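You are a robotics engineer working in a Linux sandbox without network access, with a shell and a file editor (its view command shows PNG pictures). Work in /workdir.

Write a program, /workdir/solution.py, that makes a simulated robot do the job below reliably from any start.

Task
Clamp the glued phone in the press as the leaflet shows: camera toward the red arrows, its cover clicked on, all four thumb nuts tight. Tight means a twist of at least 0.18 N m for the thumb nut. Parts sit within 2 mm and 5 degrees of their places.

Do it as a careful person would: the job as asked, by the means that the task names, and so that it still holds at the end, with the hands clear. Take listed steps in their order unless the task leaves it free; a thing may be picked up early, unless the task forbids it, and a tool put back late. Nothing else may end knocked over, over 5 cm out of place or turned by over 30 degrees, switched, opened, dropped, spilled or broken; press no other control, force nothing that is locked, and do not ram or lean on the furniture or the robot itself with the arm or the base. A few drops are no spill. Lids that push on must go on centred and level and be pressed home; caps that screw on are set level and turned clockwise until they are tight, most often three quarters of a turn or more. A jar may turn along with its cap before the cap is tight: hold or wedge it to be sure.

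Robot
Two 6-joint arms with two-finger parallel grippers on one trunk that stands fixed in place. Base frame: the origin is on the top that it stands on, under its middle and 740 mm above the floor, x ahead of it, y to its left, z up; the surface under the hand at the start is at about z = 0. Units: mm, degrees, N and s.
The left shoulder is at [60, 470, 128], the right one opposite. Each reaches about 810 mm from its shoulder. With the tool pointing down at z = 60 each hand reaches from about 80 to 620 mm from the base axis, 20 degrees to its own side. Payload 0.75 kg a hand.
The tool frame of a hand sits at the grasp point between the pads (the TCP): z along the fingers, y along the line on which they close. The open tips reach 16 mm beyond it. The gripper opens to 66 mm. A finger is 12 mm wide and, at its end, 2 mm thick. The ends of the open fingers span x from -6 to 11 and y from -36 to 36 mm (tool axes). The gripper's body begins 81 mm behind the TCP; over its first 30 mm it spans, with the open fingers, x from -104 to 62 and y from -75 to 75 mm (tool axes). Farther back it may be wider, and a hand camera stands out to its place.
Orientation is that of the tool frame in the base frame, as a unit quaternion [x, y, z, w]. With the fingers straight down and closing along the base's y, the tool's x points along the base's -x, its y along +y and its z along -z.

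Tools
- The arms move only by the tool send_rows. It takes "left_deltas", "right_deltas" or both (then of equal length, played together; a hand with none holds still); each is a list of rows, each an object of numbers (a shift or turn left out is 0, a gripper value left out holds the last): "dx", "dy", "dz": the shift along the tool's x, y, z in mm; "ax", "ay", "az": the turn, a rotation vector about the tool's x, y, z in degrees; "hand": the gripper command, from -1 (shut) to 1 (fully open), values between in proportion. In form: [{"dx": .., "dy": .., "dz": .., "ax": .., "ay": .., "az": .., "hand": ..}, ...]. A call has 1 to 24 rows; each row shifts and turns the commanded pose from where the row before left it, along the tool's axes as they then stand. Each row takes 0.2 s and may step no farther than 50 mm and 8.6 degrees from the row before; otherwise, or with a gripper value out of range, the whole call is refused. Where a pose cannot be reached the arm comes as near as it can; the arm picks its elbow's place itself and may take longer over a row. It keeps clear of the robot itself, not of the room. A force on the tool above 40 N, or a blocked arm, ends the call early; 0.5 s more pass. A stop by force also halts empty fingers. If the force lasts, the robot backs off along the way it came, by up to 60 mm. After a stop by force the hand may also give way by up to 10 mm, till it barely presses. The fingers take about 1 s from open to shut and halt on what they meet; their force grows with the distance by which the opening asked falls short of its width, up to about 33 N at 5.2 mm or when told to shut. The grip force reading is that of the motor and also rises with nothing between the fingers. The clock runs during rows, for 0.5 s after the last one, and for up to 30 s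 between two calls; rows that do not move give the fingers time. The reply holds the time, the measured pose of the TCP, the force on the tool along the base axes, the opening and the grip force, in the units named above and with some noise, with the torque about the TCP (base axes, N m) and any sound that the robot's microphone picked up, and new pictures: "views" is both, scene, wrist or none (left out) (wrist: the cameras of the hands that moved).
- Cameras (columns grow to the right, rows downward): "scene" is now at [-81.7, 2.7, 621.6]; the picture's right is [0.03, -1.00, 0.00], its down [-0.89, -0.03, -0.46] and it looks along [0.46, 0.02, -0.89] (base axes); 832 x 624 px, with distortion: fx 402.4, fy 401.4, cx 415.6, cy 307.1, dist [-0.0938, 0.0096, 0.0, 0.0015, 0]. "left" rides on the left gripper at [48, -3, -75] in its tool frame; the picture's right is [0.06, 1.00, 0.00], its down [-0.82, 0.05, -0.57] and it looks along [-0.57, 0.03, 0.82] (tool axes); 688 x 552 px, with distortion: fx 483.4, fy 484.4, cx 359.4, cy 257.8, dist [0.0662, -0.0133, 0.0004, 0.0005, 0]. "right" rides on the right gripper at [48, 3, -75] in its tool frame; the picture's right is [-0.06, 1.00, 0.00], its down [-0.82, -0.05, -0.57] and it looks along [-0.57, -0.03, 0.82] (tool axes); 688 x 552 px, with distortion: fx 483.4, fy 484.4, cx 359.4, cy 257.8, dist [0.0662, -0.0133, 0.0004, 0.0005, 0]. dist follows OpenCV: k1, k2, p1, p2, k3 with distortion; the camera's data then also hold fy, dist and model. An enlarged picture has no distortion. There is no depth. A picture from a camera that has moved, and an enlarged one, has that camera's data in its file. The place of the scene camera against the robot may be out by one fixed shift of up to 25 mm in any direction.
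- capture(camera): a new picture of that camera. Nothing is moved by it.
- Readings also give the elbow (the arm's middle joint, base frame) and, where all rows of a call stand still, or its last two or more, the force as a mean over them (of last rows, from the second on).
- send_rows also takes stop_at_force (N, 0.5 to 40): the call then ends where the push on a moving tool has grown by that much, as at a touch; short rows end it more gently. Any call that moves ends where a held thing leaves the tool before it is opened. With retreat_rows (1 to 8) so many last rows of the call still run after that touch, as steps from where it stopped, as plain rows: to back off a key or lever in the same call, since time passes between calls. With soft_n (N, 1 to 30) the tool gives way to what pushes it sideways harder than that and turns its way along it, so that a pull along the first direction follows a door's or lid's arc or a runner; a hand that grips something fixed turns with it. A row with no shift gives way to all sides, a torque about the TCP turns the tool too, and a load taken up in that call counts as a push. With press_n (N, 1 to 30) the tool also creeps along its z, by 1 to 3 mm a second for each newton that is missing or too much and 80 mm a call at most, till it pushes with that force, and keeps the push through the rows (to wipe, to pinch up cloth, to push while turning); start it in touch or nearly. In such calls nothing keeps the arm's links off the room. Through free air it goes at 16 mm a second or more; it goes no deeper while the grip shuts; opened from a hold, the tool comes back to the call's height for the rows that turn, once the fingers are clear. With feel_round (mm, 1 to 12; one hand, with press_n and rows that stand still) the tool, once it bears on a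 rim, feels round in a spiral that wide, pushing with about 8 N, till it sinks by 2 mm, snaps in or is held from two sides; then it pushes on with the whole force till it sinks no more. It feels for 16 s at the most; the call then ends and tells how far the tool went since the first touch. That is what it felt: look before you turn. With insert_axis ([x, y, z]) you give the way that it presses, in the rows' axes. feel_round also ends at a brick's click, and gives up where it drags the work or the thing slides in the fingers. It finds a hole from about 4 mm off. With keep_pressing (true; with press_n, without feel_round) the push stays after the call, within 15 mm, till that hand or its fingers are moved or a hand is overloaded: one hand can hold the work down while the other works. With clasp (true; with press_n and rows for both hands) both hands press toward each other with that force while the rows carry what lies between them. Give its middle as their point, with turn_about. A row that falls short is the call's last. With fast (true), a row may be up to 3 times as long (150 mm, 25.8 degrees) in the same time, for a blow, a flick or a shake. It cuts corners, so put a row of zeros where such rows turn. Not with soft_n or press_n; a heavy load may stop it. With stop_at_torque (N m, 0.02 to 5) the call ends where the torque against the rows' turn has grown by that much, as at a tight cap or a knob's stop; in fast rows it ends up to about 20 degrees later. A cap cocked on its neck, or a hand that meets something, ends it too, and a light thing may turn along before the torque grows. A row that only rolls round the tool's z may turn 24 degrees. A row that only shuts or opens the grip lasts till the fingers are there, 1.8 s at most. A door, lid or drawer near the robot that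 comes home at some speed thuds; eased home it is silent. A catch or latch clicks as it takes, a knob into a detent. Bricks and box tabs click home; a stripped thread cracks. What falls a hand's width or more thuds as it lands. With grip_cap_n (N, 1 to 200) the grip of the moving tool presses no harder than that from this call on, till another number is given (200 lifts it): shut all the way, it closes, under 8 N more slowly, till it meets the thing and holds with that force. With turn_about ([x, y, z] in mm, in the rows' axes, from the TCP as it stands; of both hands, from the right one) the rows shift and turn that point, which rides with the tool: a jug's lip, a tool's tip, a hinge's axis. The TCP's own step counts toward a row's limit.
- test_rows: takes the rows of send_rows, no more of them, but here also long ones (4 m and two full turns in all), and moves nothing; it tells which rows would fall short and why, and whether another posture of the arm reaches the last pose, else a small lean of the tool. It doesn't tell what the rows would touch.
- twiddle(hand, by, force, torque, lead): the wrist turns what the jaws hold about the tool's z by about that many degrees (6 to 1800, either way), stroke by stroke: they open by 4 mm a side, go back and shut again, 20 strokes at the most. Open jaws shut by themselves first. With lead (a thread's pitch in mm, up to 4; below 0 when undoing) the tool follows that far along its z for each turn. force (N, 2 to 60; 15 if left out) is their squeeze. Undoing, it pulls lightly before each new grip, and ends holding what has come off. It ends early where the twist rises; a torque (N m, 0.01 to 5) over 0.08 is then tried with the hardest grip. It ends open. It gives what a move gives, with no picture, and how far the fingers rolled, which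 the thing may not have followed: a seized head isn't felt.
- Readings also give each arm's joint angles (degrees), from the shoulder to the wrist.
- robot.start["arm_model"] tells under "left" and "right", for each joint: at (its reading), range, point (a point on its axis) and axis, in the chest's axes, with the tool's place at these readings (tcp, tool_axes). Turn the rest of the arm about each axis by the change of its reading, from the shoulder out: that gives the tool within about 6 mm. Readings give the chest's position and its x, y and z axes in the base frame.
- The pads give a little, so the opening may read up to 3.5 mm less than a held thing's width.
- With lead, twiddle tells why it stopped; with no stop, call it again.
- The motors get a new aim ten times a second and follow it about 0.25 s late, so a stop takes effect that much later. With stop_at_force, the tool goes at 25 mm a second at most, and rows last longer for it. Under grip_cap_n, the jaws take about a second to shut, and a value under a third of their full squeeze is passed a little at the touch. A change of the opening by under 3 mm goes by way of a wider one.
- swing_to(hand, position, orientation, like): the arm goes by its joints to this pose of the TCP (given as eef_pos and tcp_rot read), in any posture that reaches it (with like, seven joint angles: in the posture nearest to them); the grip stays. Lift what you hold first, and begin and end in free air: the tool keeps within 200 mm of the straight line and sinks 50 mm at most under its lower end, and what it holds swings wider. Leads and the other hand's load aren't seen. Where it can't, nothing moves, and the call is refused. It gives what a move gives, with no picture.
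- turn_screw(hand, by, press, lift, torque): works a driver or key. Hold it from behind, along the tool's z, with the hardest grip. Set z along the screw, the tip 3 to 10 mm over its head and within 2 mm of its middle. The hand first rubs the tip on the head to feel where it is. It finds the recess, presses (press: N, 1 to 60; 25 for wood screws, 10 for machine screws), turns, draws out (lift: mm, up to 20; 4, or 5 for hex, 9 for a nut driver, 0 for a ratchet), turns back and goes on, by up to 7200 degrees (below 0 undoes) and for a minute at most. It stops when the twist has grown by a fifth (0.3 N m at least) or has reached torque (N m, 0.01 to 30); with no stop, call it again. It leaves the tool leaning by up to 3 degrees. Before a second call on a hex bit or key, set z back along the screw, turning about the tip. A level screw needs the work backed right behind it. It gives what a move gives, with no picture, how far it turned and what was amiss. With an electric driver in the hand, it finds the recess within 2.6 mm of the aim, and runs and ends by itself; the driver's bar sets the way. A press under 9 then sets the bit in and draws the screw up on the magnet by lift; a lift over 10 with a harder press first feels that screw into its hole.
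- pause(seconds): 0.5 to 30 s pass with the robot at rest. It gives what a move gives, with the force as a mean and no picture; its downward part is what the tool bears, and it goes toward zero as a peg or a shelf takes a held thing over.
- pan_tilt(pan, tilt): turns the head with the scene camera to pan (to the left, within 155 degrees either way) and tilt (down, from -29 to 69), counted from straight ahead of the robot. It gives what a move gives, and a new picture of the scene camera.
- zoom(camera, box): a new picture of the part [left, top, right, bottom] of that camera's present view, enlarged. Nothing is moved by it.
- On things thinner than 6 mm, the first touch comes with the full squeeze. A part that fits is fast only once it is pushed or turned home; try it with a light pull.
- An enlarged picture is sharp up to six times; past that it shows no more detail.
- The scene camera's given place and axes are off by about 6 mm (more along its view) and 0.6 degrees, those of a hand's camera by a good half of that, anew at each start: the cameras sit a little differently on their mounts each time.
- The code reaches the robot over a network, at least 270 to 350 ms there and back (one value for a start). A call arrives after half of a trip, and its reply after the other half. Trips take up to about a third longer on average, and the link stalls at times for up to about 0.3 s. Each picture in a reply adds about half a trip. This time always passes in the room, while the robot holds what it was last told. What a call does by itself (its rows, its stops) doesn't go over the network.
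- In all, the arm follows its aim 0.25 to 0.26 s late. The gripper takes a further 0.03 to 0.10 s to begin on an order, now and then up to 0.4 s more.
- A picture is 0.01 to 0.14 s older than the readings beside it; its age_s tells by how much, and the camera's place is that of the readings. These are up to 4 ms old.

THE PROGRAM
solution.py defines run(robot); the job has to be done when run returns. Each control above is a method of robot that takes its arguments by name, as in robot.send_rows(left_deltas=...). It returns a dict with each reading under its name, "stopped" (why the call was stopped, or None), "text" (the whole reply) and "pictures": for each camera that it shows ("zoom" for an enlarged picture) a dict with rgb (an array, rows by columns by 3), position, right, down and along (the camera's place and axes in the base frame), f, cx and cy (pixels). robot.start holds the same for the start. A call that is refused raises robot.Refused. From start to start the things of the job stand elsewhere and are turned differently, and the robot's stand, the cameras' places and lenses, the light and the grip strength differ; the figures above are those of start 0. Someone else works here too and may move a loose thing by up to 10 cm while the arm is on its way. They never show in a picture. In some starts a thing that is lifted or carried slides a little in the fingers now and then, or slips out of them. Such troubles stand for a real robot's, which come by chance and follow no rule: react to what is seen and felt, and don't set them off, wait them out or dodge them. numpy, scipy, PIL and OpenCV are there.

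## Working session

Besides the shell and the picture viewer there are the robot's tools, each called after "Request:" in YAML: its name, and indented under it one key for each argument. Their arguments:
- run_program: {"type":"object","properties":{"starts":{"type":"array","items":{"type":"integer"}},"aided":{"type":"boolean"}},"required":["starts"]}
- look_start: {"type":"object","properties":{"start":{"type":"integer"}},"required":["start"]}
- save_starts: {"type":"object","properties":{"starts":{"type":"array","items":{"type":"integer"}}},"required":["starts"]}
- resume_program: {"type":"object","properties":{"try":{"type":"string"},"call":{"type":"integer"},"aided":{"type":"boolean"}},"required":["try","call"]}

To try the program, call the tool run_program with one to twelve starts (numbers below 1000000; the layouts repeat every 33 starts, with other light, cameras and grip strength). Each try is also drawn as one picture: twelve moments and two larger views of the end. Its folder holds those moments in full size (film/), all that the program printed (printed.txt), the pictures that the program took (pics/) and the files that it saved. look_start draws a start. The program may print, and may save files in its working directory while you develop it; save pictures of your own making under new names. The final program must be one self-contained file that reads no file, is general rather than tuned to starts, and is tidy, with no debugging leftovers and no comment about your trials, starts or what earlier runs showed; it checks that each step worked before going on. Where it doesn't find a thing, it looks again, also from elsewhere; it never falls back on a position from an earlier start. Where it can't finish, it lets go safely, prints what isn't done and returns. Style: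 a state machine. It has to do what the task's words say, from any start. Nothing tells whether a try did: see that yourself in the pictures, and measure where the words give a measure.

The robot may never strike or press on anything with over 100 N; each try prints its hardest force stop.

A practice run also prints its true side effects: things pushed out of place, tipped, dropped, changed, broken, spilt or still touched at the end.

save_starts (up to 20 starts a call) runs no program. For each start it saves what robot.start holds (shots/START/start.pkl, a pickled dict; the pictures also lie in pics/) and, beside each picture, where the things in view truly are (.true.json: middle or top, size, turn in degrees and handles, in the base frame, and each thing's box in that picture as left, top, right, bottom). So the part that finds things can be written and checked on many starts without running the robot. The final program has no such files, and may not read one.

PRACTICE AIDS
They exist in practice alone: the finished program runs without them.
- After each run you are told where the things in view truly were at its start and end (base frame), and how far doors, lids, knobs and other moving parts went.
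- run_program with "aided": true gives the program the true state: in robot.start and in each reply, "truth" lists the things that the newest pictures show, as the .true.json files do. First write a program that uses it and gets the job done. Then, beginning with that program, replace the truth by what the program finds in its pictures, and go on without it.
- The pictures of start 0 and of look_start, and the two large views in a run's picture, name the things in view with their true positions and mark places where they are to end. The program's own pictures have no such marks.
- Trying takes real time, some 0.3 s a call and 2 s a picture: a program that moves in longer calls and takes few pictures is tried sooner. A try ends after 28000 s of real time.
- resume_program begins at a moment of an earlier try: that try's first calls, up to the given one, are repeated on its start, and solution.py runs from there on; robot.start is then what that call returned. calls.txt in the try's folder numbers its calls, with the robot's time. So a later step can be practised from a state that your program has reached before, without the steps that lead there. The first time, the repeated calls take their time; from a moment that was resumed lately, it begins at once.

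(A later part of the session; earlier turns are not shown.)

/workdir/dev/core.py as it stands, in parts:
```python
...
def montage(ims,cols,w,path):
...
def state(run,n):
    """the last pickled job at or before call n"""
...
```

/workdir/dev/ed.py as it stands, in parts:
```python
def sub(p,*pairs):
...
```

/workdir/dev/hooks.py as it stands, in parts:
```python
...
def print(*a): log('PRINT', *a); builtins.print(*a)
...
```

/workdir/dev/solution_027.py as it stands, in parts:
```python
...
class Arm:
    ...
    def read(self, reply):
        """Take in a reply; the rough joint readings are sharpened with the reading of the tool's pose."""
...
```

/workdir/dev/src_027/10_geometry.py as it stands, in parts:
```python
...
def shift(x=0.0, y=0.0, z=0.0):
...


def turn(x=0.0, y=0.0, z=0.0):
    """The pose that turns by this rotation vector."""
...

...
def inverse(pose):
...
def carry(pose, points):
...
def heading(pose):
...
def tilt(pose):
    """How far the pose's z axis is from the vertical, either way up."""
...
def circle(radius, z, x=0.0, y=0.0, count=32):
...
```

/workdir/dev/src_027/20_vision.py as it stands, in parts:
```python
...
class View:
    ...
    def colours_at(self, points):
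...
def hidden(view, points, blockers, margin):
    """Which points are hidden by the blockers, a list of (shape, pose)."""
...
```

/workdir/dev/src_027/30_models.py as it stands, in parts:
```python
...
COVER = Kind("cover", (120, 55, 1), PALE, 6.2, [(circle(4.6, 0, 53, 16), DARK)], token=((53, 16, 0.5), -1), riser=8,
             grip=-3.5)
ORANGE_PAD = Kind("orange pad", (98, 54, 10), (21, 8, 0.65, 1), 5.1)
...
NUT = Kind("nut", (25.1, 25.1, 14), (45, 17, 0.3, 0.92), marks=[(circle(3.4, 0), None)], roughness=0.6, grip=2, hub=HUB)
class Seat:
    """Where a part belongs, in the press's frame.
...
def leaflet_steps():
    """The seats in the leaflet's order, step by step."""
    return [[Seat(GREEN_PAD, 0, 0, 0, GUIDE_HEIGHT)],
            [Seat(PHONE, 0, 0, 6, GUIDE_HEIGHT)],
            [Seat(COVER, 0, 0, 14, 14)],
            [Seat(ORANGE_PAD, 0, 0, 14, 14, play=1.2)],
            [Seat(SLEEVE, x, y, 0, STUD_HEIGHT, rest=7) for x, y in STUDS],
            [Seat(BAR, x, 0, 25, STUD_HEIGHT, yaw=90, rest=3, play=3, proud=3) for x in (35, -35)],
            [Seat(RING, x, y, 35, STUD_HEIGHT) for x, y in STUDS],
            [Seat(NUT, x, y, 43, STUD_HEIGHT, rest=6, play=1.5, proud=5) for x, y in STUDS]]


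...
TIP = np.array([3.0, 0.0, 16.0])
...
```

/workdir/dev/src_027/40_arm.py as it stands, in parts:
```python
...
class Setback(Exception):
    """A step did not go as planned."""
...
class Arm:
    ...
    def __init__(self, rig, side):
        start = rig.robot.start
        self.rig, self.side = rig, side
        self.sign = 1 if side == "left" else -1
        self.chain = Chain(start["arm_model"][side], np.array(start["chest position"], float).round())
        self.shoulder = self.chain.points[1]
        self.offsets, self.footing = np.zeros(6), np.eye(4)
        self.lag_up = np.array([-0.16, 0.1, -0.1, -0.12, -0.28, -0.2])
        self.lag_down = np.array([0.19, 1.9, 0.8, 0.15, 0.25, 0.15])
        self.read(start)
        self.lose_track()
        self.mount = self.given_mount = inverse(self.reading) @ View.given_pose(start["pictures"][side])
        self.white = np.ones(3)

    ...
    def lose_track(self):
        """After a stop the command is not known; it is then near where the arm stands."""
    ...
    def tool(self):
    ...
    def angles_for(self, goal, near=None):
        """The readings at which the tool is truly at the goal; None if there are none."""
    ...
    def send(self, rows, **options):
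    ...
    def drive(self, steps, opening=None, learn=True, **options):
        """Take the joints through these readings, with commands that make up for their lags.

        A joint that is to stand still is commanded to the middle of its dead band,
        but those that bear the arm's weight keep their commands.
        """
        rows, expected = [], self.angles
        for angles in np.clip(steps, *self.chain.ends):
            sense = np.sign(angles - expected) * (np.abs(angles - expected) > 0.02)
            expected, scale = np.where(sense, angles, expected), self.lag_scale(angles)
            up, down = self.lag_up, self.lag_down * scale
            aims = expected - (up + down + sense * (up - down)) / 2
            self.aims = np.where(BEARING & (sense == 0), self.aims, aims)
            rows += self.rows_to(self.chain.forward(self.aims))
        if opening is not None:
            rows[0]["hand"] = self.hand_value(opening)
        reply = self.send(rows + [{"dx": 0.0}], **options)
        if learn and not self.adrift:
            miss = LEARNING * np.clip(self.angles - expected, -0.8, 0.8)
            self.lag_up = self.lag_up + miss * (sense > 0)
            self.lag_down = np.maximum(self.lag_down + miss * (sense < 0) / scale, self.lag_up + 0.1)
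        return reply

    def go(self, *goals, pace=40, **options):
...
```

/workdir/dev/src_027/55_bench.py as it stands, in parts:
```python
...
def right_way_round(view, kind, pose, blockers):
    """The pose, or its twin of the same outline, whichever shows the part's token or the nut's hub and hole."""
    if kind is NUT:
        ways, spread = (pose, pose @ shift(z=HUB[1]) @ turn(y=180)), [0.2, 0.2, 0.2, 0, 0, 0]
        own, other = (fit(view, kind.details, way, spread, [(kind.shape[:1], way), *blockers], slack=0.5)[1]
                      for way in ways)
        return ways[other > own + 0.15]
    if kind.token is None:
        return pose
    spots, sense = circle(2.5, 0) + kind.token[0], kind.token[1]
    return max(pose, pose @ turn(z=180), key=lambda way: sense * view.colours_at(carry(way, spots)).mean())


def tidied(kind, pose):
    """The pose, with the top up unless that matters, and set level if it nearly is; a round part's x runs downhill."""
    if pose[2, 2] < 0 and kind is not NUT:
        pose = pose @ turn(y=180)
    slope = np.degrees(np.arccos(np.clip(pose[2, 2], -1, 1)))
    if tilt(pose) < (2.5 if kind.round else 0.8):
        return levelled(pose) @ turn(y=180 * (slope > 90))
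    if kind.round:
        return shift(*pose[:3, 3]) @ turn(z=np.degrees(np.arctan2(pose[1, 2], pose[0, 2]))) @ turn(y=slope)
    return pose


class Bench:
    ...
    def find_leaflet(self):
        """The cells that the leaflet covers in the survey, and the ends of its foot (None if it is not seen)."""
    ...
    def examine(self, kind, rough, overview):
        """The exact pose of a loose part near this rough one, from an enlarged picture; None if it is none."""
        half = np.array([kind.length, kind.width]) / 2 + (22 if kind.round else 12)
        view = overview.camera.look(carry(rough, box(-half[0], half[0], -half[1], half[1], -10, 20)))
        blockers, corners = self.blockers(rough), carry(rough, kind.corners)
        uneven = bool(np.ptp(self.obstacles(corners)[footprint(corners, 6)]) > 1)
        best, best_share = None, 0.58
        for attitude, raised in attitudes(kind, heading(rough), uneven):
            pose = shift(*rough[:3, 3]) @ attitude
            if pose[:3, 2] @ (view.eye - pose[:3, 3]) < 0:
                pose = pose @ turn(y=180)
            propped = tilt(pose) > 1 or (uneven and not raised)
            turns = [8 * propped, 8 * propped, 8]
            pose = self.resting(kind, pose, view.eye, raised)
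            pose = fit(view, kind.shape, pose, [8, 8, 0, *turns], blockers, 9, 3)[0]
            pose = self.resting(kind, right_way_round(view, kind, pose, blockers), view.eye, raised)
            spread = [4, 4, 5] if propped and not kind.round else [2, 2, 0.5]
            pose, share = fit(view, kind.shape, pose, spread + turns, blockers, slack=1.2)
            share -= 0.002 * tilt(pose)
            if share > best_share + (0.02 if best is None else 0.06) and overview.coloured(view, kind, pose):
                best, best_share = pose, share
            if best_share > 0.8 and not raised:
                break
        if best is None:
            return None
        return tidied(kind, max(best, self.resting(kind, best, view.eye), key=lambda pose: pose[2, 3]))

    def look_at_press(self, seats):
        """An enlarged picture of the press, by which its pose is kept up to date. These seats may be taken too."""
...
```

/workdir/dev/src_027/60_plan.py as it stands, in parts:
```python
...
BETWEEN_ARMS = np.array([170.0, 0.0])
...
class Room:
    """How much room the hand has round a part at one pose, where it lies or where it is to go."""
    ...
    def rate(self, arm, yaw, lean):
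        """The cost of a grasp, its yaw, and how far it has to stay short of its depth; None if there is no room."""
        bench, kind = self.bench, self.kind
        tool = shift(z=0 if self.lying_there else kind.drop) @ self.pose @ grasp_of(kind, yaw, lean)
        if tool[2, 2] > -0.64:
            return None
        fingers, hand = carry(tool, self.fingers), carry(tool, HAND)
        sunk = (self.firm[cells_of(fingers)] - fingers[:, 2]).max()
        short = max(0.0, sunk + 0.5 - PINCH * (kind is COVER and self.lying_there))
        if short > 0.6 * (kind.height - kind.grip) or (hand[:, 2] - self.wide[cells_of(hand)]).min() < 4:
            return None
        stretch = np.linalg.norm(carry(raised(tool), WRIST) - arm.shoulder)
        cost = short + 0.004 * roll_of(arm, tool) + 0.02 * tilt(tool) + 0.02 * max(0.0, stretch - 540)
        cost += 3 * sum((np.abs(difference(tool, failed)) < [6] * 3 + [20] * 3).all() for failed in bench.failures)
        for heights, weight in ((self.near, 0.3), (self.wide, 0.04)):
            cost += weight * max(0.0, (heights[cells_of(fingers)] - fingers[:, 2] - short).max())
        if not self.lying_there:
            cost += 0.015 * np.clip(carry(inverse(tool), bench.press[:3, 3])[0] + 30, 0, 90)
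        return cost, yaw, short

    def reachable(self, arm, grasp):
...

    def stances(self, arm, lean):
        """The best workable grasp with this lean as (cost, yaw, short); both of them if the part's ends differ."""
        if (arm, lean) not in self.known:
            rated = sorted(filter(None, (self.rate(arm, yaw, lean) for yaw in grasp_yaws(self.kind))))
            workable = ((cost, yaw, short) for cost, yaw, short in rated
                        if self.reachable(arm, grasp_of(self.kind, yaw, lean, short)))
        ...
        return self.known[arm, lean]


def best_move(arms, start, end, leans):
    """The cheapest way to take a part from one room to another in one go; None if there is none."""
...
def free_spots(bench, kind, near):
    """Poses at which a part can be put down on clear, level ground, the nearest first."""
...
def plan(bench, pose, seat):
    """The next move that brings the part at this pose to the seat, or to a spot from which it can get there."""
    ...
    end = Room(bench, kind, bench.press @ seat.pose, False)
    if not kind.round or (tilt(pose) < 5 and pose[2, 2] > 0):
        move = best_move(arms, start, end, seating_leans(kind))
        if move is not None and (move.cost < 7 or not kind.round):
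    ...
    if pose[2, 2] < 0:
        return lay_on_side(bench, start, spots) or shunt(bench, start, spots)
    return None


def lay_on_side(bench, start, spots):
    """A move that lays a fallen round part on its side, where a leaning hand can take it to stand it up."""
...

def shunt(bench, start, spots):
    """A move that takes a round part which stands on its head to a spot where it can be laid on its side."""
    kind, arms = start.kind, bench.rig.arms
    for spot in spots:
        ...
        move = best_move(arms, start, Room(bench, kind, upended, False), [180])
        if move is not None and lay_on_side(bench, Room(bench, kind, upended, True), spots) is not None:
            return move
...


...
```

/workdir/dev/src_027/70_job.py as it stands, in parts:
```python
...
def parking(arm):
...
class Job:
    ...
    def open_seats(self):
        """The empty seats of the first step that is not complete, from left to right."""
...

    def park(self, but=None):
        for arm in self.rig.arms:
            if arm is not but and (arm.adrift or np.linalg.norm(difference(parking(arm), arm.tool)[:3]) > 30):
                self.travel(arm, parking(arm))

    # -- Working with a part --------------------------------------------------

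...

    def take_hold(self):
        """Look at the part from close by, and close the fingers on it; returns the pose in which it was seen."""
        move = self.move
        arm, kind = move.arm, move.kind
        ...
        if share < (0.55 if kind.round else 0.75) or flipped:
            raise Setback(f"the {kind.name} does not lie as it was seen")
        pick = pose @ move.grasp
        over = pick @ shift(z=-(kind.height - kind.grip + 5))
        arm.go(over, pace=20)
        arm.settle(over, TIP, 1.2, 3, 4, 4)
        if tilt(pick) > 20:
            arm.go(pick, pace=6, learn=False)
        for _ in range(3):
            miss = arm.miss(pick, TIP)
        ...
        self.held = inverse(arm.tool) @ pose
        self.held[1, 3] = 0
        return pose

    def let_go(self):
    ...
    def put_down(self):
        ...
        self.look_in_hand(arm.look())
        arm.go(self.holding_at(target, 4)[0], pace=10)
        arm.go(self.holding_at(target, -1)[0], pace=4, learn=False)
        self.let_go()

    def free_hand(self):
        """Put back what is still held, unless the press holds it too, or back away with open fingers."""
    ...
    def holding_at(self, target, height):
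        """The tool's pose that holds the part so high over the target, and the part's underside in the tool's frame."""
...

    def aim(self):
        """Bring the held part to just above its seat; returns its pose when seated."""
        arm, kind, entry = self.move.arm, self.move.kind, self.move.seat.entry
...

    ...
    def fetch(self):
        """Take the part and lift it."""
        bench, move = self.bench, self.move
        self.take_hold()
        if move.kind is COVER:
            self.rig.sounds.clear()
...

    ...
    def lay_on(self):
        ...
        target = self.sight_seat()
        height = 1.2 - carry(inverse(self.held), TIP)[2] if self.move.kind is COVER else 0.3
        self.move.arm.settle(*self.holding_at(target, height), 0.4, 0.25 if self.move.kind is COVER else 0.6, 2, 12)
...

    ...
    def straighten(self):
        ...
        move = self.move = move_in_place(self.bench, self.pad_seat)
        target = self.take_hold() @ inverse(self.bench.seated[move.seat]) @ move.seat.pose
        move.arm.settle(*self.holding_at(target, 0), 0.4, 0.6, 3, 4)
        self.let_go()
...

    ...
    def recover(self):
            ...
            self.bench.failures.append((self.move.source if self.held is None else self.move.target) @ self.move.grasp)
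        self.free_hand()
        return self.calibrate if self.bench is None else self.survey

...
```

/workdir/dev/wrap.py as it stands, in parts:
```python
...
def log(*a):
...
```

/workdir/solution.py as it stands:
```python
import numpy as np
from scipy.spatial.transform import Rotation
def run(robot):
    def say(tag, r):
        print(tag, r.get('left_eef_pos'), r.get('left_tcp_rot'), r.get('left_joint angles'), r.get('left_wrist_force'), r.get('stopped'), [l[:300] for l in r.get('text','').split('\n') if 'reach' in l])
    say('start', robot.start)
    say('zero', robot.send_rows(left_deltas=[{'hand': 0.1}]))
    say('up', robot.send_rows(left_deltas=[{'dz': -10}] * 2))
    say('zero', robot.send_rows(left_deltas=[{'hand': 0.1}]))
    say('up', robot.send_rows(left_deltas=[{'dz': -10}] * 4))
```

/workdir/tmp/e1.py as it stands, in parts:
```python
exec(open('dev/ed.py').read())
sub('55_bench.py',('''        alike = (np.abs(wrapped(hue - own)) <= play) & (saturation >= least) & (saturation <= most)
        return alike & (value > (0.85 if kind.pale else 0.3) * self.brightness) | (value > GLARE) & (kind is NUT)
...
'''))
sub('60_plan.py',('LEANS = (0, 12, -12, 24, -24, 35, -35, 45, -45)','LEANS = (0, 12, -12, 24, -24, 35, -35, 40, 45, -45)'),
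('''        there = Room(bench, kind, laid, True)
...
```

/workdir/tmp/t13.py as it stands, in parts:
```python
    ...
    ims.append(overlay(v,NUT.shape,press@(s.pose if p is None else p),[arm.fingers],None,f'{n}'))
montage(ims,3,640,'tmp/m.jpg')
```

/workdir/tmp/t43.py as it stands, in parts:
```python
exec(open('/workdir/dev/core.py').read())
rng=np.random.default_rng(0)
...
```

```bash
cd /workdir && cp dev/solution_027.py solution.py; python3 - <<'E'
exec(open('/workdir/dev/core.py').read())
def pics(run,pat): return sorted(glob.glob(f'runs/{run}/pics/*_{pat}.png'),key=lambda p:int(os.path.basename(p).split('_')[0]))
def lab(p):
    im=cv2.imread(p); cv2.putText(im,os.path.basename(p),(5,40),0,1.3,(0,255,255),3); return im
L=sorted(pics('027_start66','left')+pics('027_start66','right'),key=lambda p:int(os.path.basename(p).split('_')[0]))[-16:]
montage([lab(p) for p in L],4,400,'tmp/m.jpg')
E
```

```text
(no output)
```

View /workdir/tmp/m.jpg

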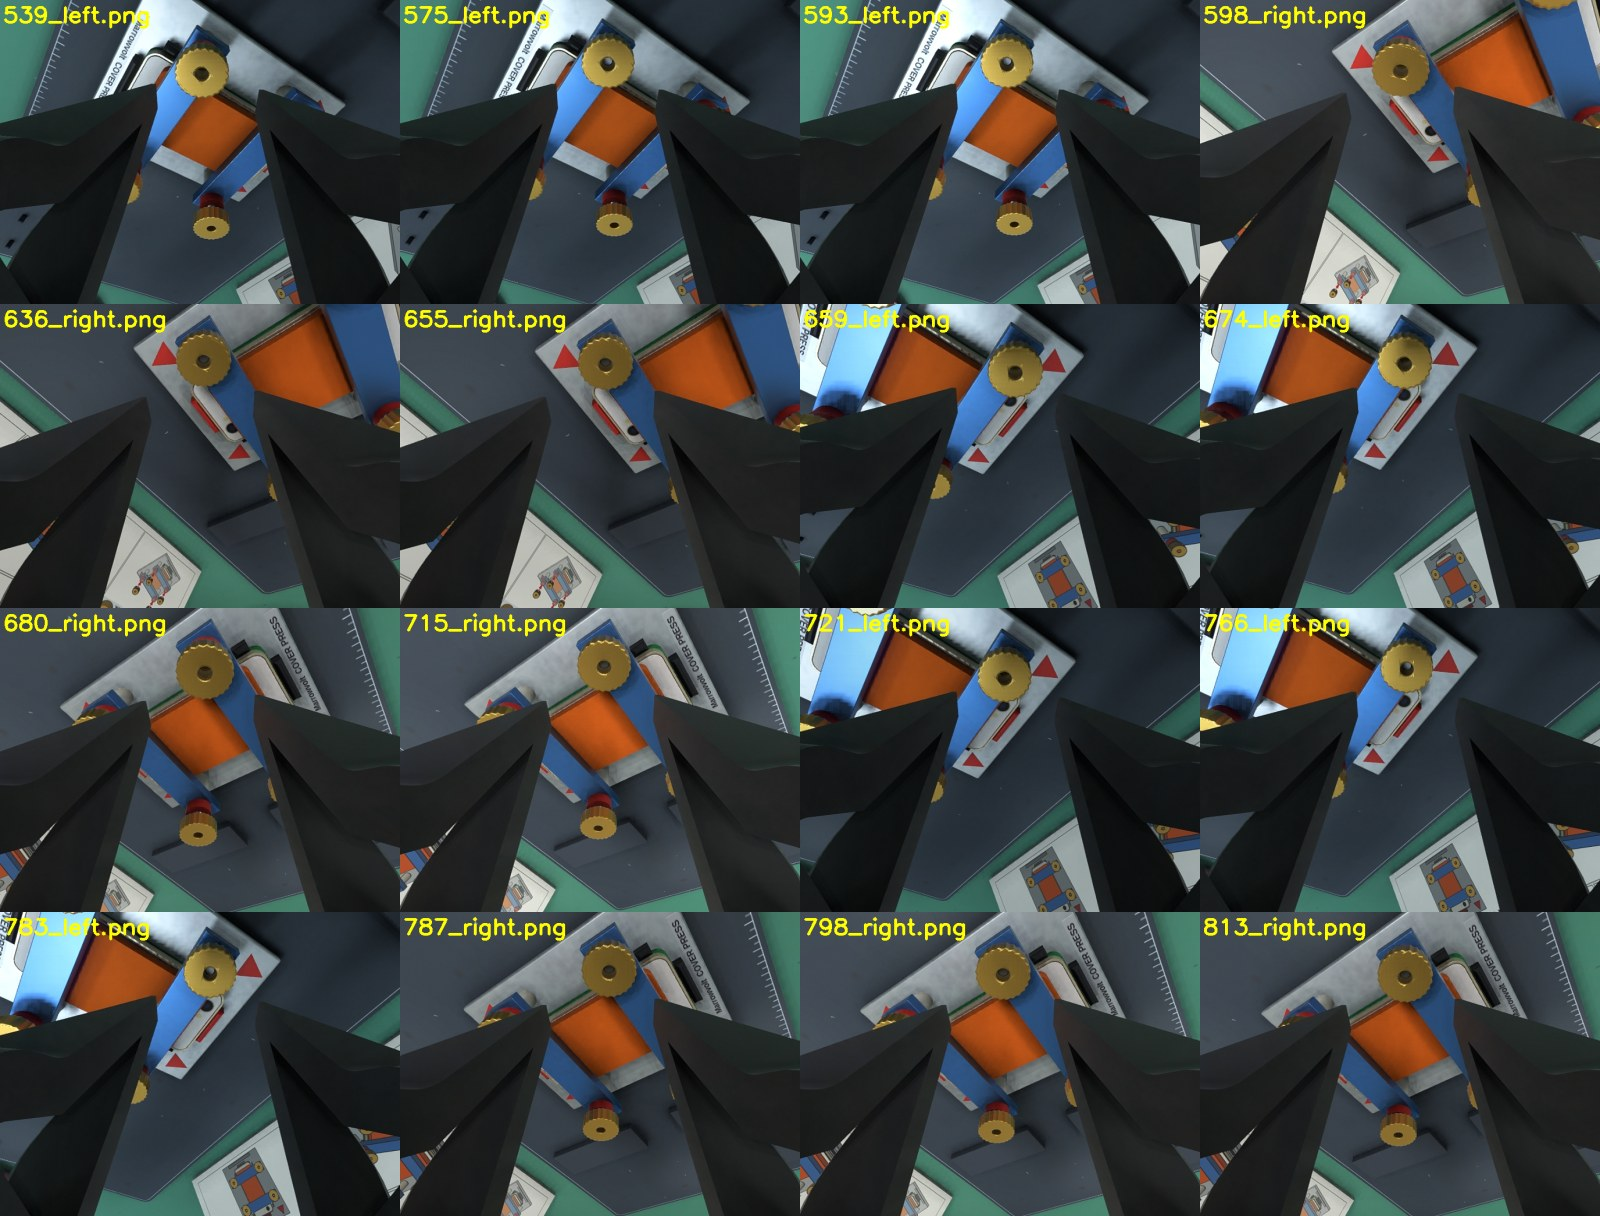

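```bash
cd /workdir && python3 - <<'E'
exec(open('/workdir/dev/core.py').read())
import re
for f in sorted(glob.glob('runs/02[56]*/log.txt')):
    S=[(float(m.group(2)),m.group(1),m.group(3)) for m in re.finditer(r'\[(\d+) \d+s\]\s+fit sight_press ([\d.]+) \[([^\]]*)\]',open(f).read())]
    S.sort(); print(f.split('/')[1],len(S),[s[0] for s in S[:5]],S[0][1],S[0][2],np.median([s[0] for s in S]))
def pics(run,pat): return sorted(glob.glob(f'runs/{run}/pics/*_{pat}.png'),key=lambda p:int(os.path.basename(p).split('_')[0]))
def lab(p):
    im=cv2.imread(p); cv2.putText(im,os.path.basename(p),(5,40),0,1.3,(0,255,255),3); return im
L=[p for p in pics('027_start70','*') if 140<int(os.path.basename(p).split('_')[0])<215 and 'scene' not in p][:20]
montage([lab(p) for p in L],5,320,'tmp/m.jpg')
E
```

```text
025_start13 49 [0.75, 0.76, 0.77, 0.78, 0.78] 59  0.33  0.16  0.33  0.00 -0.07 -0.10 0.95
025_start14 37 [0.73, 0.75, 0.78, 0.79, 0.82] 600 -0.11 -0.00  0.25  0.02  0.02  0.17 0.95
025_start16 37 [0.72, 0.74, 0.75, 0.79, 0.82] 246 0.05 0.27 0.26 0.01 0.03 0.10 0.95
025_start17 34 [0.65, 0.68, 0.7, 0.75, 0.76] 393 -0.56 -0.45  0.42  0.00  0.04 -0.14 0.915
025_start18 36 [0.74, 0.75, 0.75, 0.76, 0.8] 359 -0.16 -0.41  0.45  0.01  0.06 -0.11 0.955
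025_start20 37 [0.61, 0.69, 0.78, 0.78, 0.8] 537  0.14 -0.15  0.33  0.01  0.04  0.02 0.94
025_start22 35 [0.72, 0.74, 0.78, 0.79, 0.83] 371 -0.31 -0.71 -0.11 -0.03  0.06 -0.01 0.96
025_start25 37 [0.6, 0.72, 0.73, 0.73, 0.74] 351 -0.51  0.27  0.72  0.03  0.04 -0.02 0.91
025_start29 36 [0.72, 0.76, 0.76, 0.78, 0.78] 59  0.81  0.21 -0.04  0.04  0.09 -0.30 0.93
025_start3 34 [0.71, 0.71, 0.72, 0.73, 0.73] 254  0.10  0.37  0.43  0.00 -0.05  0.03 0.955
025_start30 36 [0.57, 0.59, 0.7, 0.71, 0.75] 350 -0.72  0.10  0.26  0.01  0.03  0.05 0.915
025_start8 35 [0.59, 0.63, 0.75, 0.76, 0.77] 515 -0.80  0.45  0.85  0.04 -0.00  0.16 0.94
026_start34 39 [0.69, 0.69, 0.72, 0.72, 0.76] 333 -0.62  0.14  0.64  0.02  0.02 -0.10 0.95
026_start35 43 [0.67, 0.69, 0.77, 0.77, 0.77] 819  0.30 -0.11 -0.05  0.01  0.03  0.15 0.95
026_start39 49 [0.7, 0.71, 0.72, 0.73, 0.74] 478 -0.44 -0.08  0.25 -0.02  0.03 -0.04 0.95
026_start40 41 [0.57, 0.68, 0.69, 0.7, 0.71] 132 -0.07  0.87  0.25  0.11 -0.07 -0.75 0.96
026_start42 39 [0.7, 0.72, 0.72, 0.73, 0.76] 486 -0.70  0.05  0.35  0.03  0.02  0.15 0.95
026_start44 40 [0.64, 0.67, 0.7, 0.72, 0.76] 140  0.81  0.17  0.29 -0.02  0.11 -0.13 0.935
026_start48 39 [0.67, 0.68, 0.68, 0.7, 0.76] 713 -0.15  0.34 -0.07  0.01  0.01  0.11 0.94
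026_start52 24 [0.82, 0.83, 0.83, 0.85, 0.85] 133 -0.28 -0.08  0.12  0.01 -0.04 -0.15 0.925
026_start54 46 [0.69, 0.77, 0.77, 0.77, 0.79] 479 -0.24 -0.31  0.29 -0.02  0.04 -0.09 0.945
026_start56 43 [0.52, 0.62, 0.63, 0.64, 0.65] 134  0.16  0.11 -0.13  0.02  0.11 -0.29 0.92
026_start59 41 [0.61, 0.73, 0.73, 0.73, 0.74] 724 -0.21 -0.53 -0.18 -0.01  0.05 -0.13 0.96
026_start60 40 [0.74, 0.78, 0.79, 0.79, 0.79] 539 -0.59  0.09  0.31 -0.00  0.02  0.15 0.895
```

View /workdir/tmp/m.jpg

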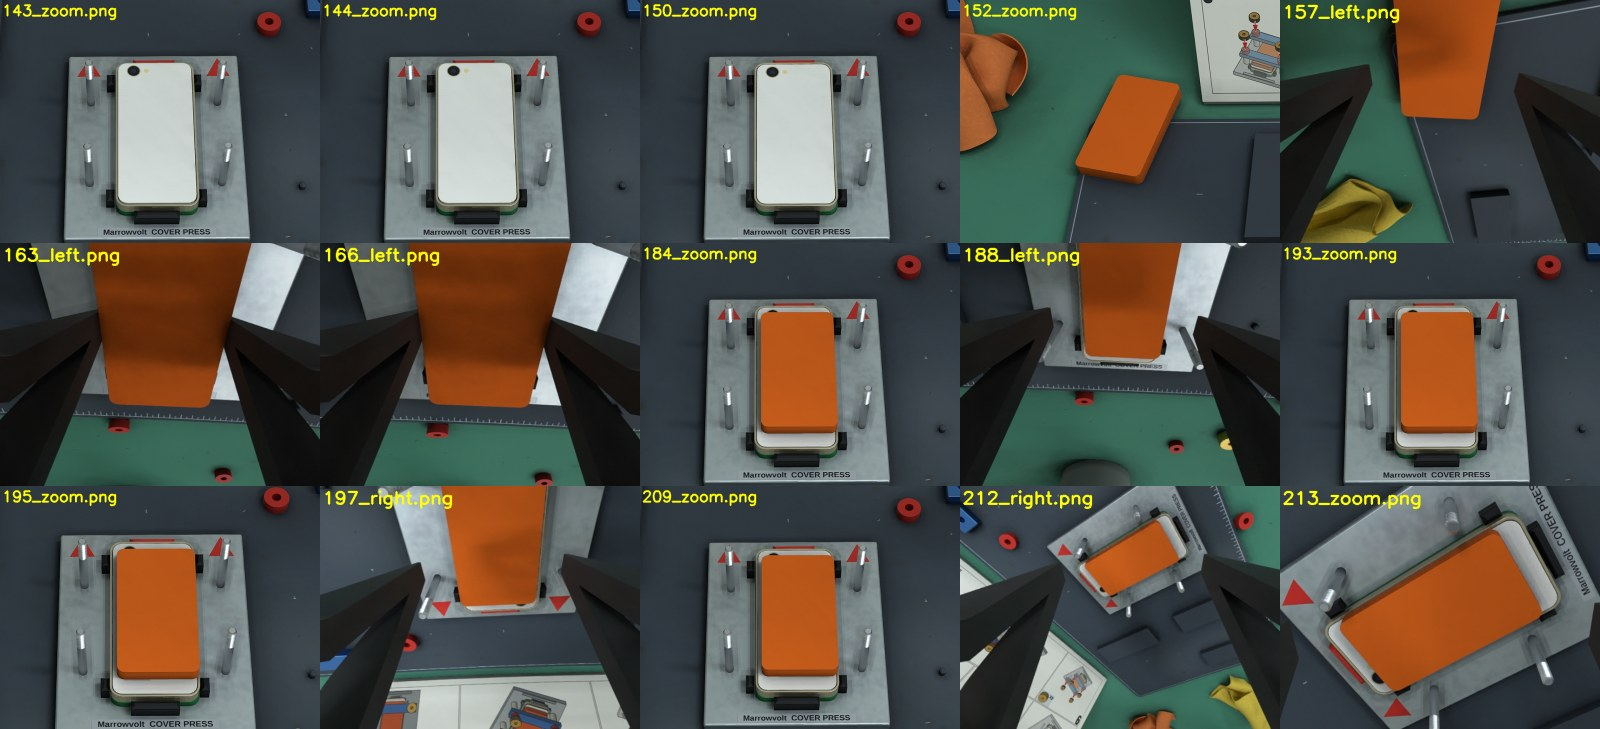

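```bash
cd /workdir && python3 - <<'E'
exec(open('/workdir/dev/core.py').read())
def pics(run,pat): return sorted(glob.glob(f'runs/{run}/pics/*_{pat}.png'),key=lambda p:int(os.path.basename(p).split('_')[0]))
def lab(p):
    im=cv2.imread(p); cv2.putText(im,os.path.basename(p),(5,40),0,1.3,(0,255,255),3); return im
L=[p for p in pics('027_start71','*') if 'scene' not in p][-20:]
montage([lab(p) for p in L],5,320,'tmp/m.jpg')
E
```

```text
(no output)
```

View /workdir/tmp/m.jpg

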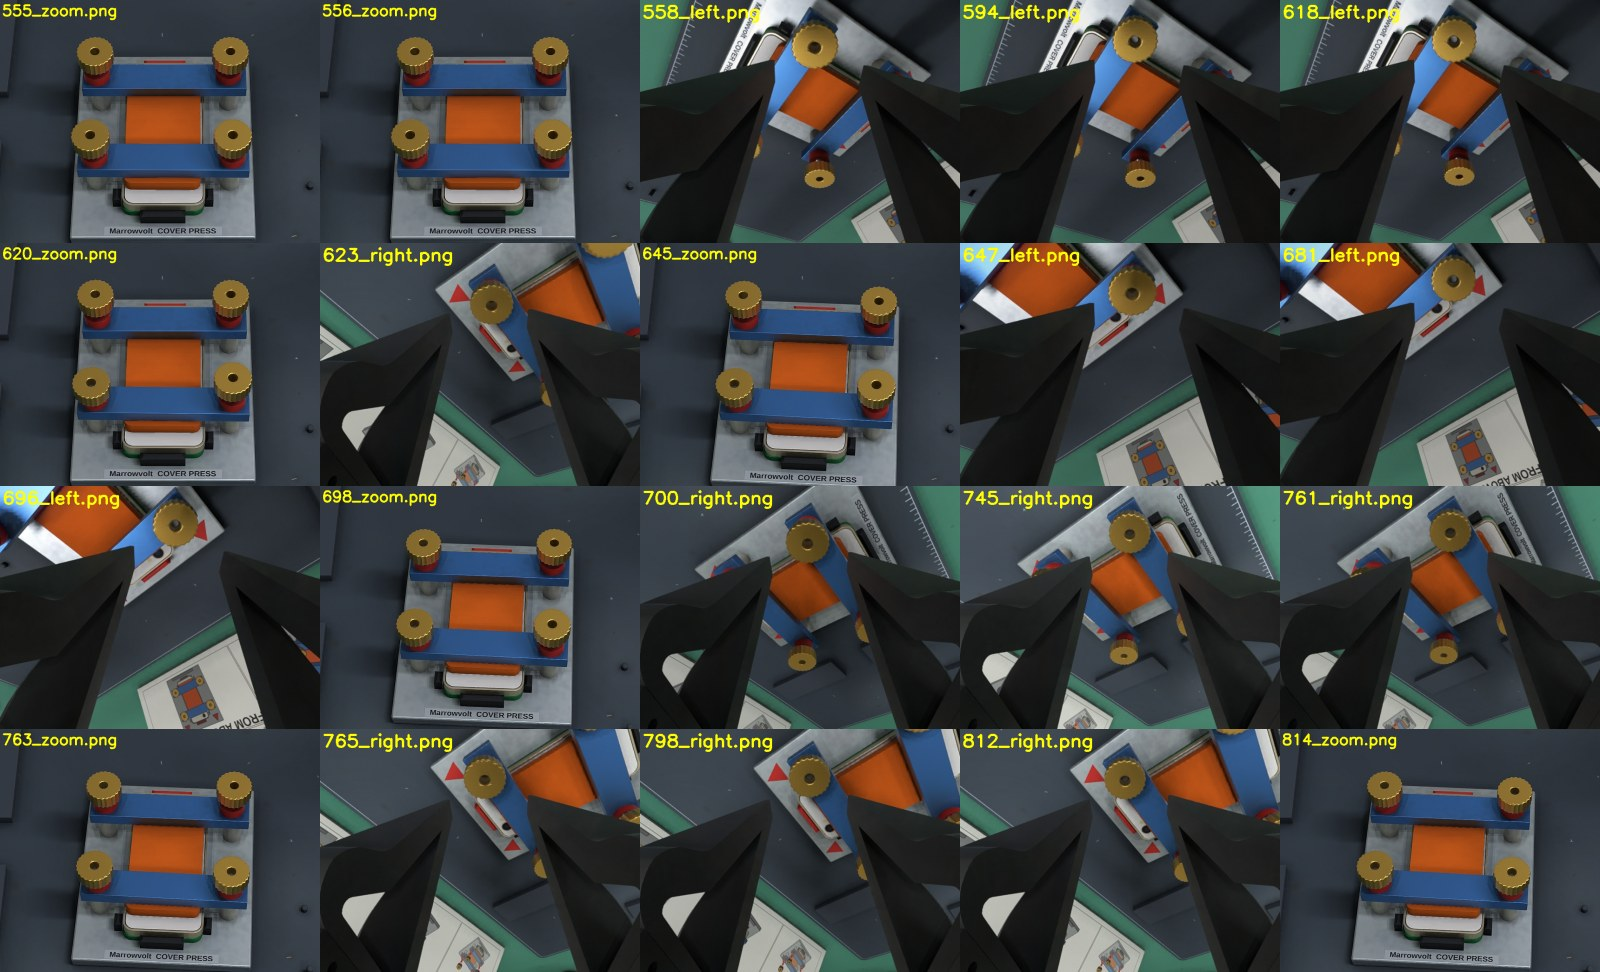

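```bash
cd /workdir && python3 - <<'E'
exec(open('dev/ed.py').read())
# 3: deeper grip
sub('30_models.py',("grip=-3.5)","grip=-6)"),("[Seat(COVER, 0, 0, 14, 14)]","[Seat(COVER, 0, 0, 14, 18)]"))
# 2: bear off
sub('40_arm.py',("""        self.read(start)
        self.lose_track()
""","""        self.failed_moves = 0
        self.read(start)
        self.lose_track()
"""),
("""        reply = self.send(rows + [{"dx": 0.0}], **options)
        if learn""","""        self.failed_moves += 1
        reply = self.send(rows + [{"dx": 0.0}], **options)
        self.failed_moves = 0
        if learn"""))
sub('70_job.py',
('''    def take_hold(self):
        """Look at the part from close by, and close the fingers on it; returns the pose in which it was seen."""
''','''    def sight_part(self):
        """Bring the open hand over the part; returns the pose in which its camera sees it."""
'''),
('''            raise Setback(f"the {kind.name} does not lie as it was seen")
        pick = pose @ move.grasp
''','''            raise Setback(f"the {kind.name} does not lie as it was seen")
        return pose

    def take_hold(self, pose):
        """Close the fingers on the part at this pose."""
        arm, kind = self.move.arm, self.move.kind
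        pick = pose @ self.move.grasp
'''),
('''        self.held[1, 3] = 0
        return pose
''','''        self.held[1, 3] = 0
'''),
('''        """Take the part and lift it."""
        bench, move = self.bench, self.move
        self.take_hold()
''','''        """Take the part and lift it; plan anew if it leans otherwise than it seemed to, and that spoils the grasp."""
        bench, move = self.bench, self.move
        pose = self.sight_part()
        if tilt(inverse(move.source) @ pose) > 6 and not Room(bench, move.kind, pose, True).allows(move):
            other = plan(bench, tidied(move.kind, pose), self.open_seats()[0])
            if other is None:
                raise Setback(f"there is no room to take the {move.kind.name}")
            self.move = other
            return self.fetch
        self.take_hold(pose)
'''),
('''        target = self.take_hold() @ inverse(self.bench.seated[move.seat]) @ move.seat.pose
''','''        pose = self.sight_part()
        self.take_hold(pose)
        target = pose @ inverse(self.bench.seated[move.seat]) @ move.seat.pose
'''),
('''        arm.go(self.holding_at(target, 4)[0], pace=10)
        arm.go(self.holding_at(target, -1)[0], pace=4, learn=False)
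''','''        arm.go(self.holding_at(target, self.overhang(target) + 4)[0], pace=10)
        arm.go(self.holding_at(target, self.overhang(target) - 1)[0], pace=4, learn=False)
'''),
('''    def aim(self):
''','''    def overhang(self, target):
        """How far the fingertips reach below the held part when that is at the target."""
        lowest = carry(target, self.move.kind.corners)[:, 2].min()
        return max(0.0, lowest - carry(target @ inverse(self.held), TIP)[2])

    def aim(self):
'''),
("height = 1.2 - carry(inverse(self.held), TIP)[2] if self.move.kind is COVER else 0.3","height = self.overhang(target) + 1.7 if self.move.kind is COVER else 0.3"),
('''    # -- Working with a part''','''    def bear_off(self, arm):
        """Draw a hand that cannot go its way a little upward and toward its parking place."""
        toward = (parking(arm) - arm.tool)[:2, 3]
        arm.go(shift(*toward * 15 / max(15, np.linalg.norm(toward)), 15) @ arm.tool, pace=10, learn=False)

    # -- Working with a part'''),
('''        self.free_hand()
        return self.calibrate if''','''        for arm in self.rig.arms:
            if arm.failed_moves > 1:
                self.bear_off(arm)
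        self.free_hand()
        return self.calibrate if'''))
sub('55_bench.py',
('''    if kind.token is None:
        return pose
    spots, sense = circle(2.5, 0) + kind.token[0], kind.token[1]
    return max(pose, pose @ turn(z=180), key=lambda way: sense * view.colours_at(carry(way, spots)).mean())
''','''    return pose @ turn(z=180) if kind.token and token_contrast(view, kind, pose) < 0 else pose


def token_spots(kind, pose):
    """Points on a part's token, and on the same place at its other end."""
    return [carry(pose @ turn(z=yaw), circle(2.5, 0) + kind.token[0]) for yaw in (0, 180)]


def token_contrast(view, kind, pose):
    own, other = (view.colours_at(spots).mean() for spots in token_spots(kind, pose))
    return kind.token[1] * (own - other) / (own + other + 1)


def face_down(view, kind, pose, blockers):
    """Whether both ends of a part are in plain view, and neither shows its token."""
    if kind.token is None or hidden(view, np.vstack(token_spots(kind, pose)), blockers, 0).any():
        return False
    return abs(token_contrast(view, kind, pose)) < 0.15
'''),
("    if pose[2, 2] < 0 and kind is not NUT:\n","    if pose[2, 2] < 0 and kind is not NUT and not kind.token:\n"),
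('''        if best is None:
            return None
        return tidied(''','''        if best is None:
            return None
        if face_down(view, kind, best, blockers):
            best = best @ turn(y=180)
        return tidied('''))
sub('60_plan.py',
("        if tool[2, 2] > -0.64:\n","        if tool[2, 2] > (-0.64 if self.lying_there or kind.round else -0.1):\n"),
('''    def stances(self, arm, lean):''','''    def allows(self, move):
        return self.rate(move.arm, move.yaw, move.lean) is not None and self.reachable(move.arm, move.grasp)

    def stances(self, arm, lean):'''),
("    if not kind.round or (tilt(pose) < 5 and pose[2, 2] > 0):\n","    if pose[2, 2] > 0 and (tilt(pose) < 5 or not kind.round):\n"),
("        return lay_on_side(bench, start, spots) or shunt(bench, start, spots)\n","""        tip_over = lay_on_side if kind.round else lean_on_end
        return tip_over(bench, start, spots) or shunt(bench, start, spots, tip_over)
"""),
('''def shunt(bench, start, spots):
    """A move that takes a round part which stands on its head to a spot where it can be laid on its side."""
''','''def lean_on_end(bench, start, spots):
    """A move that stands an upended flat part on its end, so far over that it settles right side up when let go."""
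    kind, foot = start.kind, shift(start.kind.length / 2, 0, -start.kind.top)
    for spot, yaw in product(spots, (0, 180)):
        leaning = spot @ turn(z=yaw) @ foot @ turn(y=76) @ inverse(foot)
        move = best_move(bench.rig.arms, start, Room(bench, kind, leaning, False), (156, -156))
        if move is not None:
            return move
    return None


def shunt(bench, start, spots, tip_over):
    """A move that takes an upended part, just as it lies, to a spot where there is room to tip it over."""
'''),
("        if move is not None and lay_on_side(bench, Room(bench, kind, upended, True), spots) is not None:","        if move is not None and tip_over(bench, Room(bench, kind, upended, True), spots) is not None:"))
E
cat > tmp/t44.py <<'E'
exec(open('/workdir/dev/core.py').read())
rng=np.random.default_rng(0)
for run in sys.argv[1:]:
    job=state(run,110); b=job.bench; b.paper,foot=b.find_leaflet(); b.failures=[]
    print(run,b.press[:2,3],[s.kind.name for s in b.seated])
    kind,seat=COVER,job.steps[2][0]
    P=b.press[:2,3]
    print(len(list(islice(free_spots(b,kind,BETWEEN_ARMS),480))),[ (int(s[0,3]),int(s[1,3]),int(heading(s))) for s in islice(free_spots(b,kind,BETWEEN_ARMS),48)])
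    for x,y,z,yaw in ((P[0]-15,P[1]-17,30.5,0),(P[0]-47,P[1]+142,14.5,10),(P[0]+20,P[1]+190,14.5,60),(P[0]-47,P[1]+245,14.5,-20),(120,200,0.5,70)):
        pose=shift(x,y,z)@turn(z=yaw)@turn(y=180)
        t=time.time(); m=plan(b,pose,seat)
        print('  ',int(x),int(y),yaw,'NONE' if m is None else (m.arm.side,m.lean,m.yaw,m.target[:3,3],round(heading(m.target)),round(m.cost,1),m.arm.angles_for(m.source@m.grasp),m.arm.angles_for(m.target@m.grasp)),f'{time.time()-t:.0f}s',flush=True)
E
timeout 570 python3 tmp/t44.py 025_start29 022_start4 025_start8
```

```text
025_start29 [311.29  24.21] ['green pad', 'phone']
281 [(140, 0, 90), (120, 20, 119), (120, 30, 90), (120, -20, 59), (130, 10, 59), (130, -10, 119), (130, -30, 90), (110, 50, 119), (120, 70, 90), (110, 60, 150), (120, 30, 150), (120, -30, 29), (100, 80, 119), (120, 40, 59), (110, 90, 59), (110, 100, 90), (90, 90, 150), (120, 120, 59), (100, 110, 29), (90, 100, 0), (90, 110, 119), (120, 130, 90), (80, 110, 90), (60, 100, 150), (80, 120, 59), (100, 130, 0), (110, 140, 29), (90, 130, 150), (60, 110, 0), (70, 120, 29), (100, 140, 119), (90, 140, 90), (110, 150, 59), (60, 120, 119), (130, 160, 90), (110, 160, 150), (70, 140, 0), (80, 150, 29), (110, 160, 0), (50, 130, 150), (120, 170, 119), (70, 150, 59), (70, 150, 119), (50, 130, 90), (40, 130, 29), (100, 170, 90), (30, 120, 0), (120, 180, 59)]
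   296 7 0 ('right', 180, 0, array([140.00,   0.00,   0.50]), -90, np.float64(14.3), array([62.95, 41.06, 62.76,  1.63, 76.43, 63.25]), array([80.02, 32.55, 84.29,  1.57, 63.42, -9.67])) 0s
   264 166 10 ('left', -156, 0, array([ 44.03, 100.00,  58.34]), 180, np.float64(15.0), array([ 44.88,  21.63, 104.54,  20.37,  69.14,  43.68]), array([  62.85,   36.57,  104.59,   61.72,   98.06, -146.61])) 0s
   331 214 60 ('left', -156, 0, array([ 44.03, 100.00,  58.34]), 180, np.float64(21.2), array([ 29.63,  14.45, 116.02,  29.89,  53.43,  69.41]), array([  62.69,   36.61,  104.43,   61.60,   98.20, -146.55])) 0s
   264 269 -20 ('left', -156, 0, array([ 44.03, 100.00,  58.34]), 180, np.float64(14.0), array([ 38.99,  15.54, 114.67,   7.48,  72.38,  13.93]), array([  62.90,   36.56,  104.63,   61.75,   98.02, -146.62])) 0s
   120 200 70 ('left', 180, 180, array([140.00,   0.00,   0.50]), -90, np.float64(13.5), array([ 78.09,   1.23, 134.17,  -0.40,  44.17, -33.10]), array([ 80.70,  32.24,  84.77,  -0.38,  62.56, -10.52])) 1s
022_start4 [309.05 -25.35] ['green pad', 'phone']
324 [(110, 0, 90), (110, 40, 90), (120, -10, 119), (120, 30, 59), (120, 70, 59), (100, 60, 119), (120, 80, 90), (130, -40, 119), (110, 80, 150), (120, 90, 119), (110, 20, 119), (110, 90, 29), (110, 80, 0), (110, 100, 59), (130, 110, 90), (120, 60, 29), (80, 90, 119), (80, 90, 150), (90, 100, 90), (100, 110, 0), (110, 120, 119), (110, 120, 150), (100, 120, 29), (120, 130, 59), (100, 130, 90), (140, 140, 90), (80, 120, 59), (70, 100, 0), (70, 120, 119), (50, 100, 150), (120, 150, 119), (80, 130, 150), (90, 140, 0), (110, 150, 29), (70, 130, 29), (90, 150, 59), (40, 110, 0), (60, 130, 90), (110, 160, 90), (110, 160, 150), (80, 150, 119), (120, 170, 59), (80, 160, 29), (100, 170, 0), (40, 130, 119), (40, 130, 150),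 (50, 140, 0), (50, 140, 59)]
   294 -42 0 ('right', 180, 0, array([120.00,  30.00,   0.50]), -120, np.float64(14.4), array([61.83, 32.18, 78.92, -2.11, 68.36, 63.16]), array([83.79, 37.85, 74.92, -2.14, 66.71, 25.13])) 0s
   262 116 10 ('left', -156, 0, array([64.03, 80.00, 58.34]), 180, np.float64(15.0), array([50.17, 27.62, 94.49, 19.91, 71.39, 53.17]), array([  62.21,   40.49,   96.47,   60.20,  100.52, -139.27])) 0s
   329 164 60 ('left', -156, 0, array([64.03, 80.00, 58.34]), 180, np.float64(21.0), array([ 36.82,  18.69, 109.45,  28.58,  52.70,  80.45]), array([  62.09,   40.53,   96.33,   60.12,  100.64, -139.22])) 0s
   262 219 -20 ('left', -156, 0, array([64.03, 80.00, 58.34]), 180, np.float64(14.0), array([ 45.31,  20.74, 106.38,   8.37,  74.66,  23.11]), array([  62.26,   40.48,   96.52,   60.23,  100.48, -139.28])) 0s
   120 200 70 ('left', 180, 0, array([120.00,  30.00,   0.50]), -120, np.float64(14.0), array([ 77.87,   1.12, 134.44,  -1.73,  43.88, 150.17]), array([ 82.67,  26.60,  94.99,  -1.74,  57.86, 144.98])) 1s
025_start8 [316.52  26.64] ['green pad', 'phone']
295 [(140, 20, 90), (130, 10, 119), (130, 10, 59), (130, 50, 90), (120, 40, 119), (120, -20, 59), (130, 50, 59), (140, 80, 90), (110, 70, 119), (110, 70, 150), (110, 0, 90), (120, 90, 59), (110, 90, 0), (110, 90, 90), (120, 40, 150), (120, 100, 119), (100, -60, 59), (110, 100, 29), (100, 100, 150), (140, 120, 90), (120, 60, 0), (130, 120, 59), (100, -90, 90), (80, -100, 59), (80, 100, 119), (100, 120, 0), (100, 120, 90), (70, -90, 29), (70, 90, 150), (130, 130, 119), (110, 130, 150), (90, 120, 59), (100, 130, 29), (70, -110, 0), (70, 110, 0), (80, -120, 90), (90, 130, 119), (130, 150, 90), (70, 120, 29), (120, 150, 59), (110, 150, 0), (60, -120, 29), (60, 120, 150), (70, -130, 59), (70, 130, 90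), (120, 160, 119), (60, -120, 150), (110, 160, 29)]
   301 9 0 ('right', 180, 0, array([140.00,  20.00,   0.50]), -90, np.float64(15.2), array([63.59, 42.44, 60.24, -2.05, 79.19, 62.16]), array([ 81.34,  36.34,  77.46,  -2.10,  68.09, -10.07])) 0s
   269 168 10 ('left', -156, 0, array([64.03, 90.00, 58.34]), 180, np.float64(15.0), array([ 44.24,  22.38, 103.32,  20.54,  71.39,  43.01]), array([  61.16,   39.20,   99.02,   61.19,  102.11, -144.91])) 0s
   336 216 60 ('left', -156, 0, array([64.03, 90.00, 58.34]), 180, np.float64(21.1), array([ 29.06,  15.37, 114.62,  30.08,  55.70,  68.88]), array([  61.02,   39.24,   98.86,   61.10,  102.24, -144.86])) 0s
   269 271 -20 ('left', -156, 0, array([64.03, 90.00, 58.34]), 180, np.float64(14.0), array([ 38.33,  16.34, 113.42,   7.61,  74.53,  13.18]), array([  61.20,   39.19,   99.07,   61.22,  102.07, -144.93])) 0s
   120 200 70 ('left', 180, 180, array([140.00,  20.00,   0.50]), -90, np.float64(13.5), array([ 78.10,   1.70, 133.50,   0.01,  46.00, -33.37]), array([ 80.27,  29.38,  89.92,   0.03,  61.90, -11.22])) 1s
```

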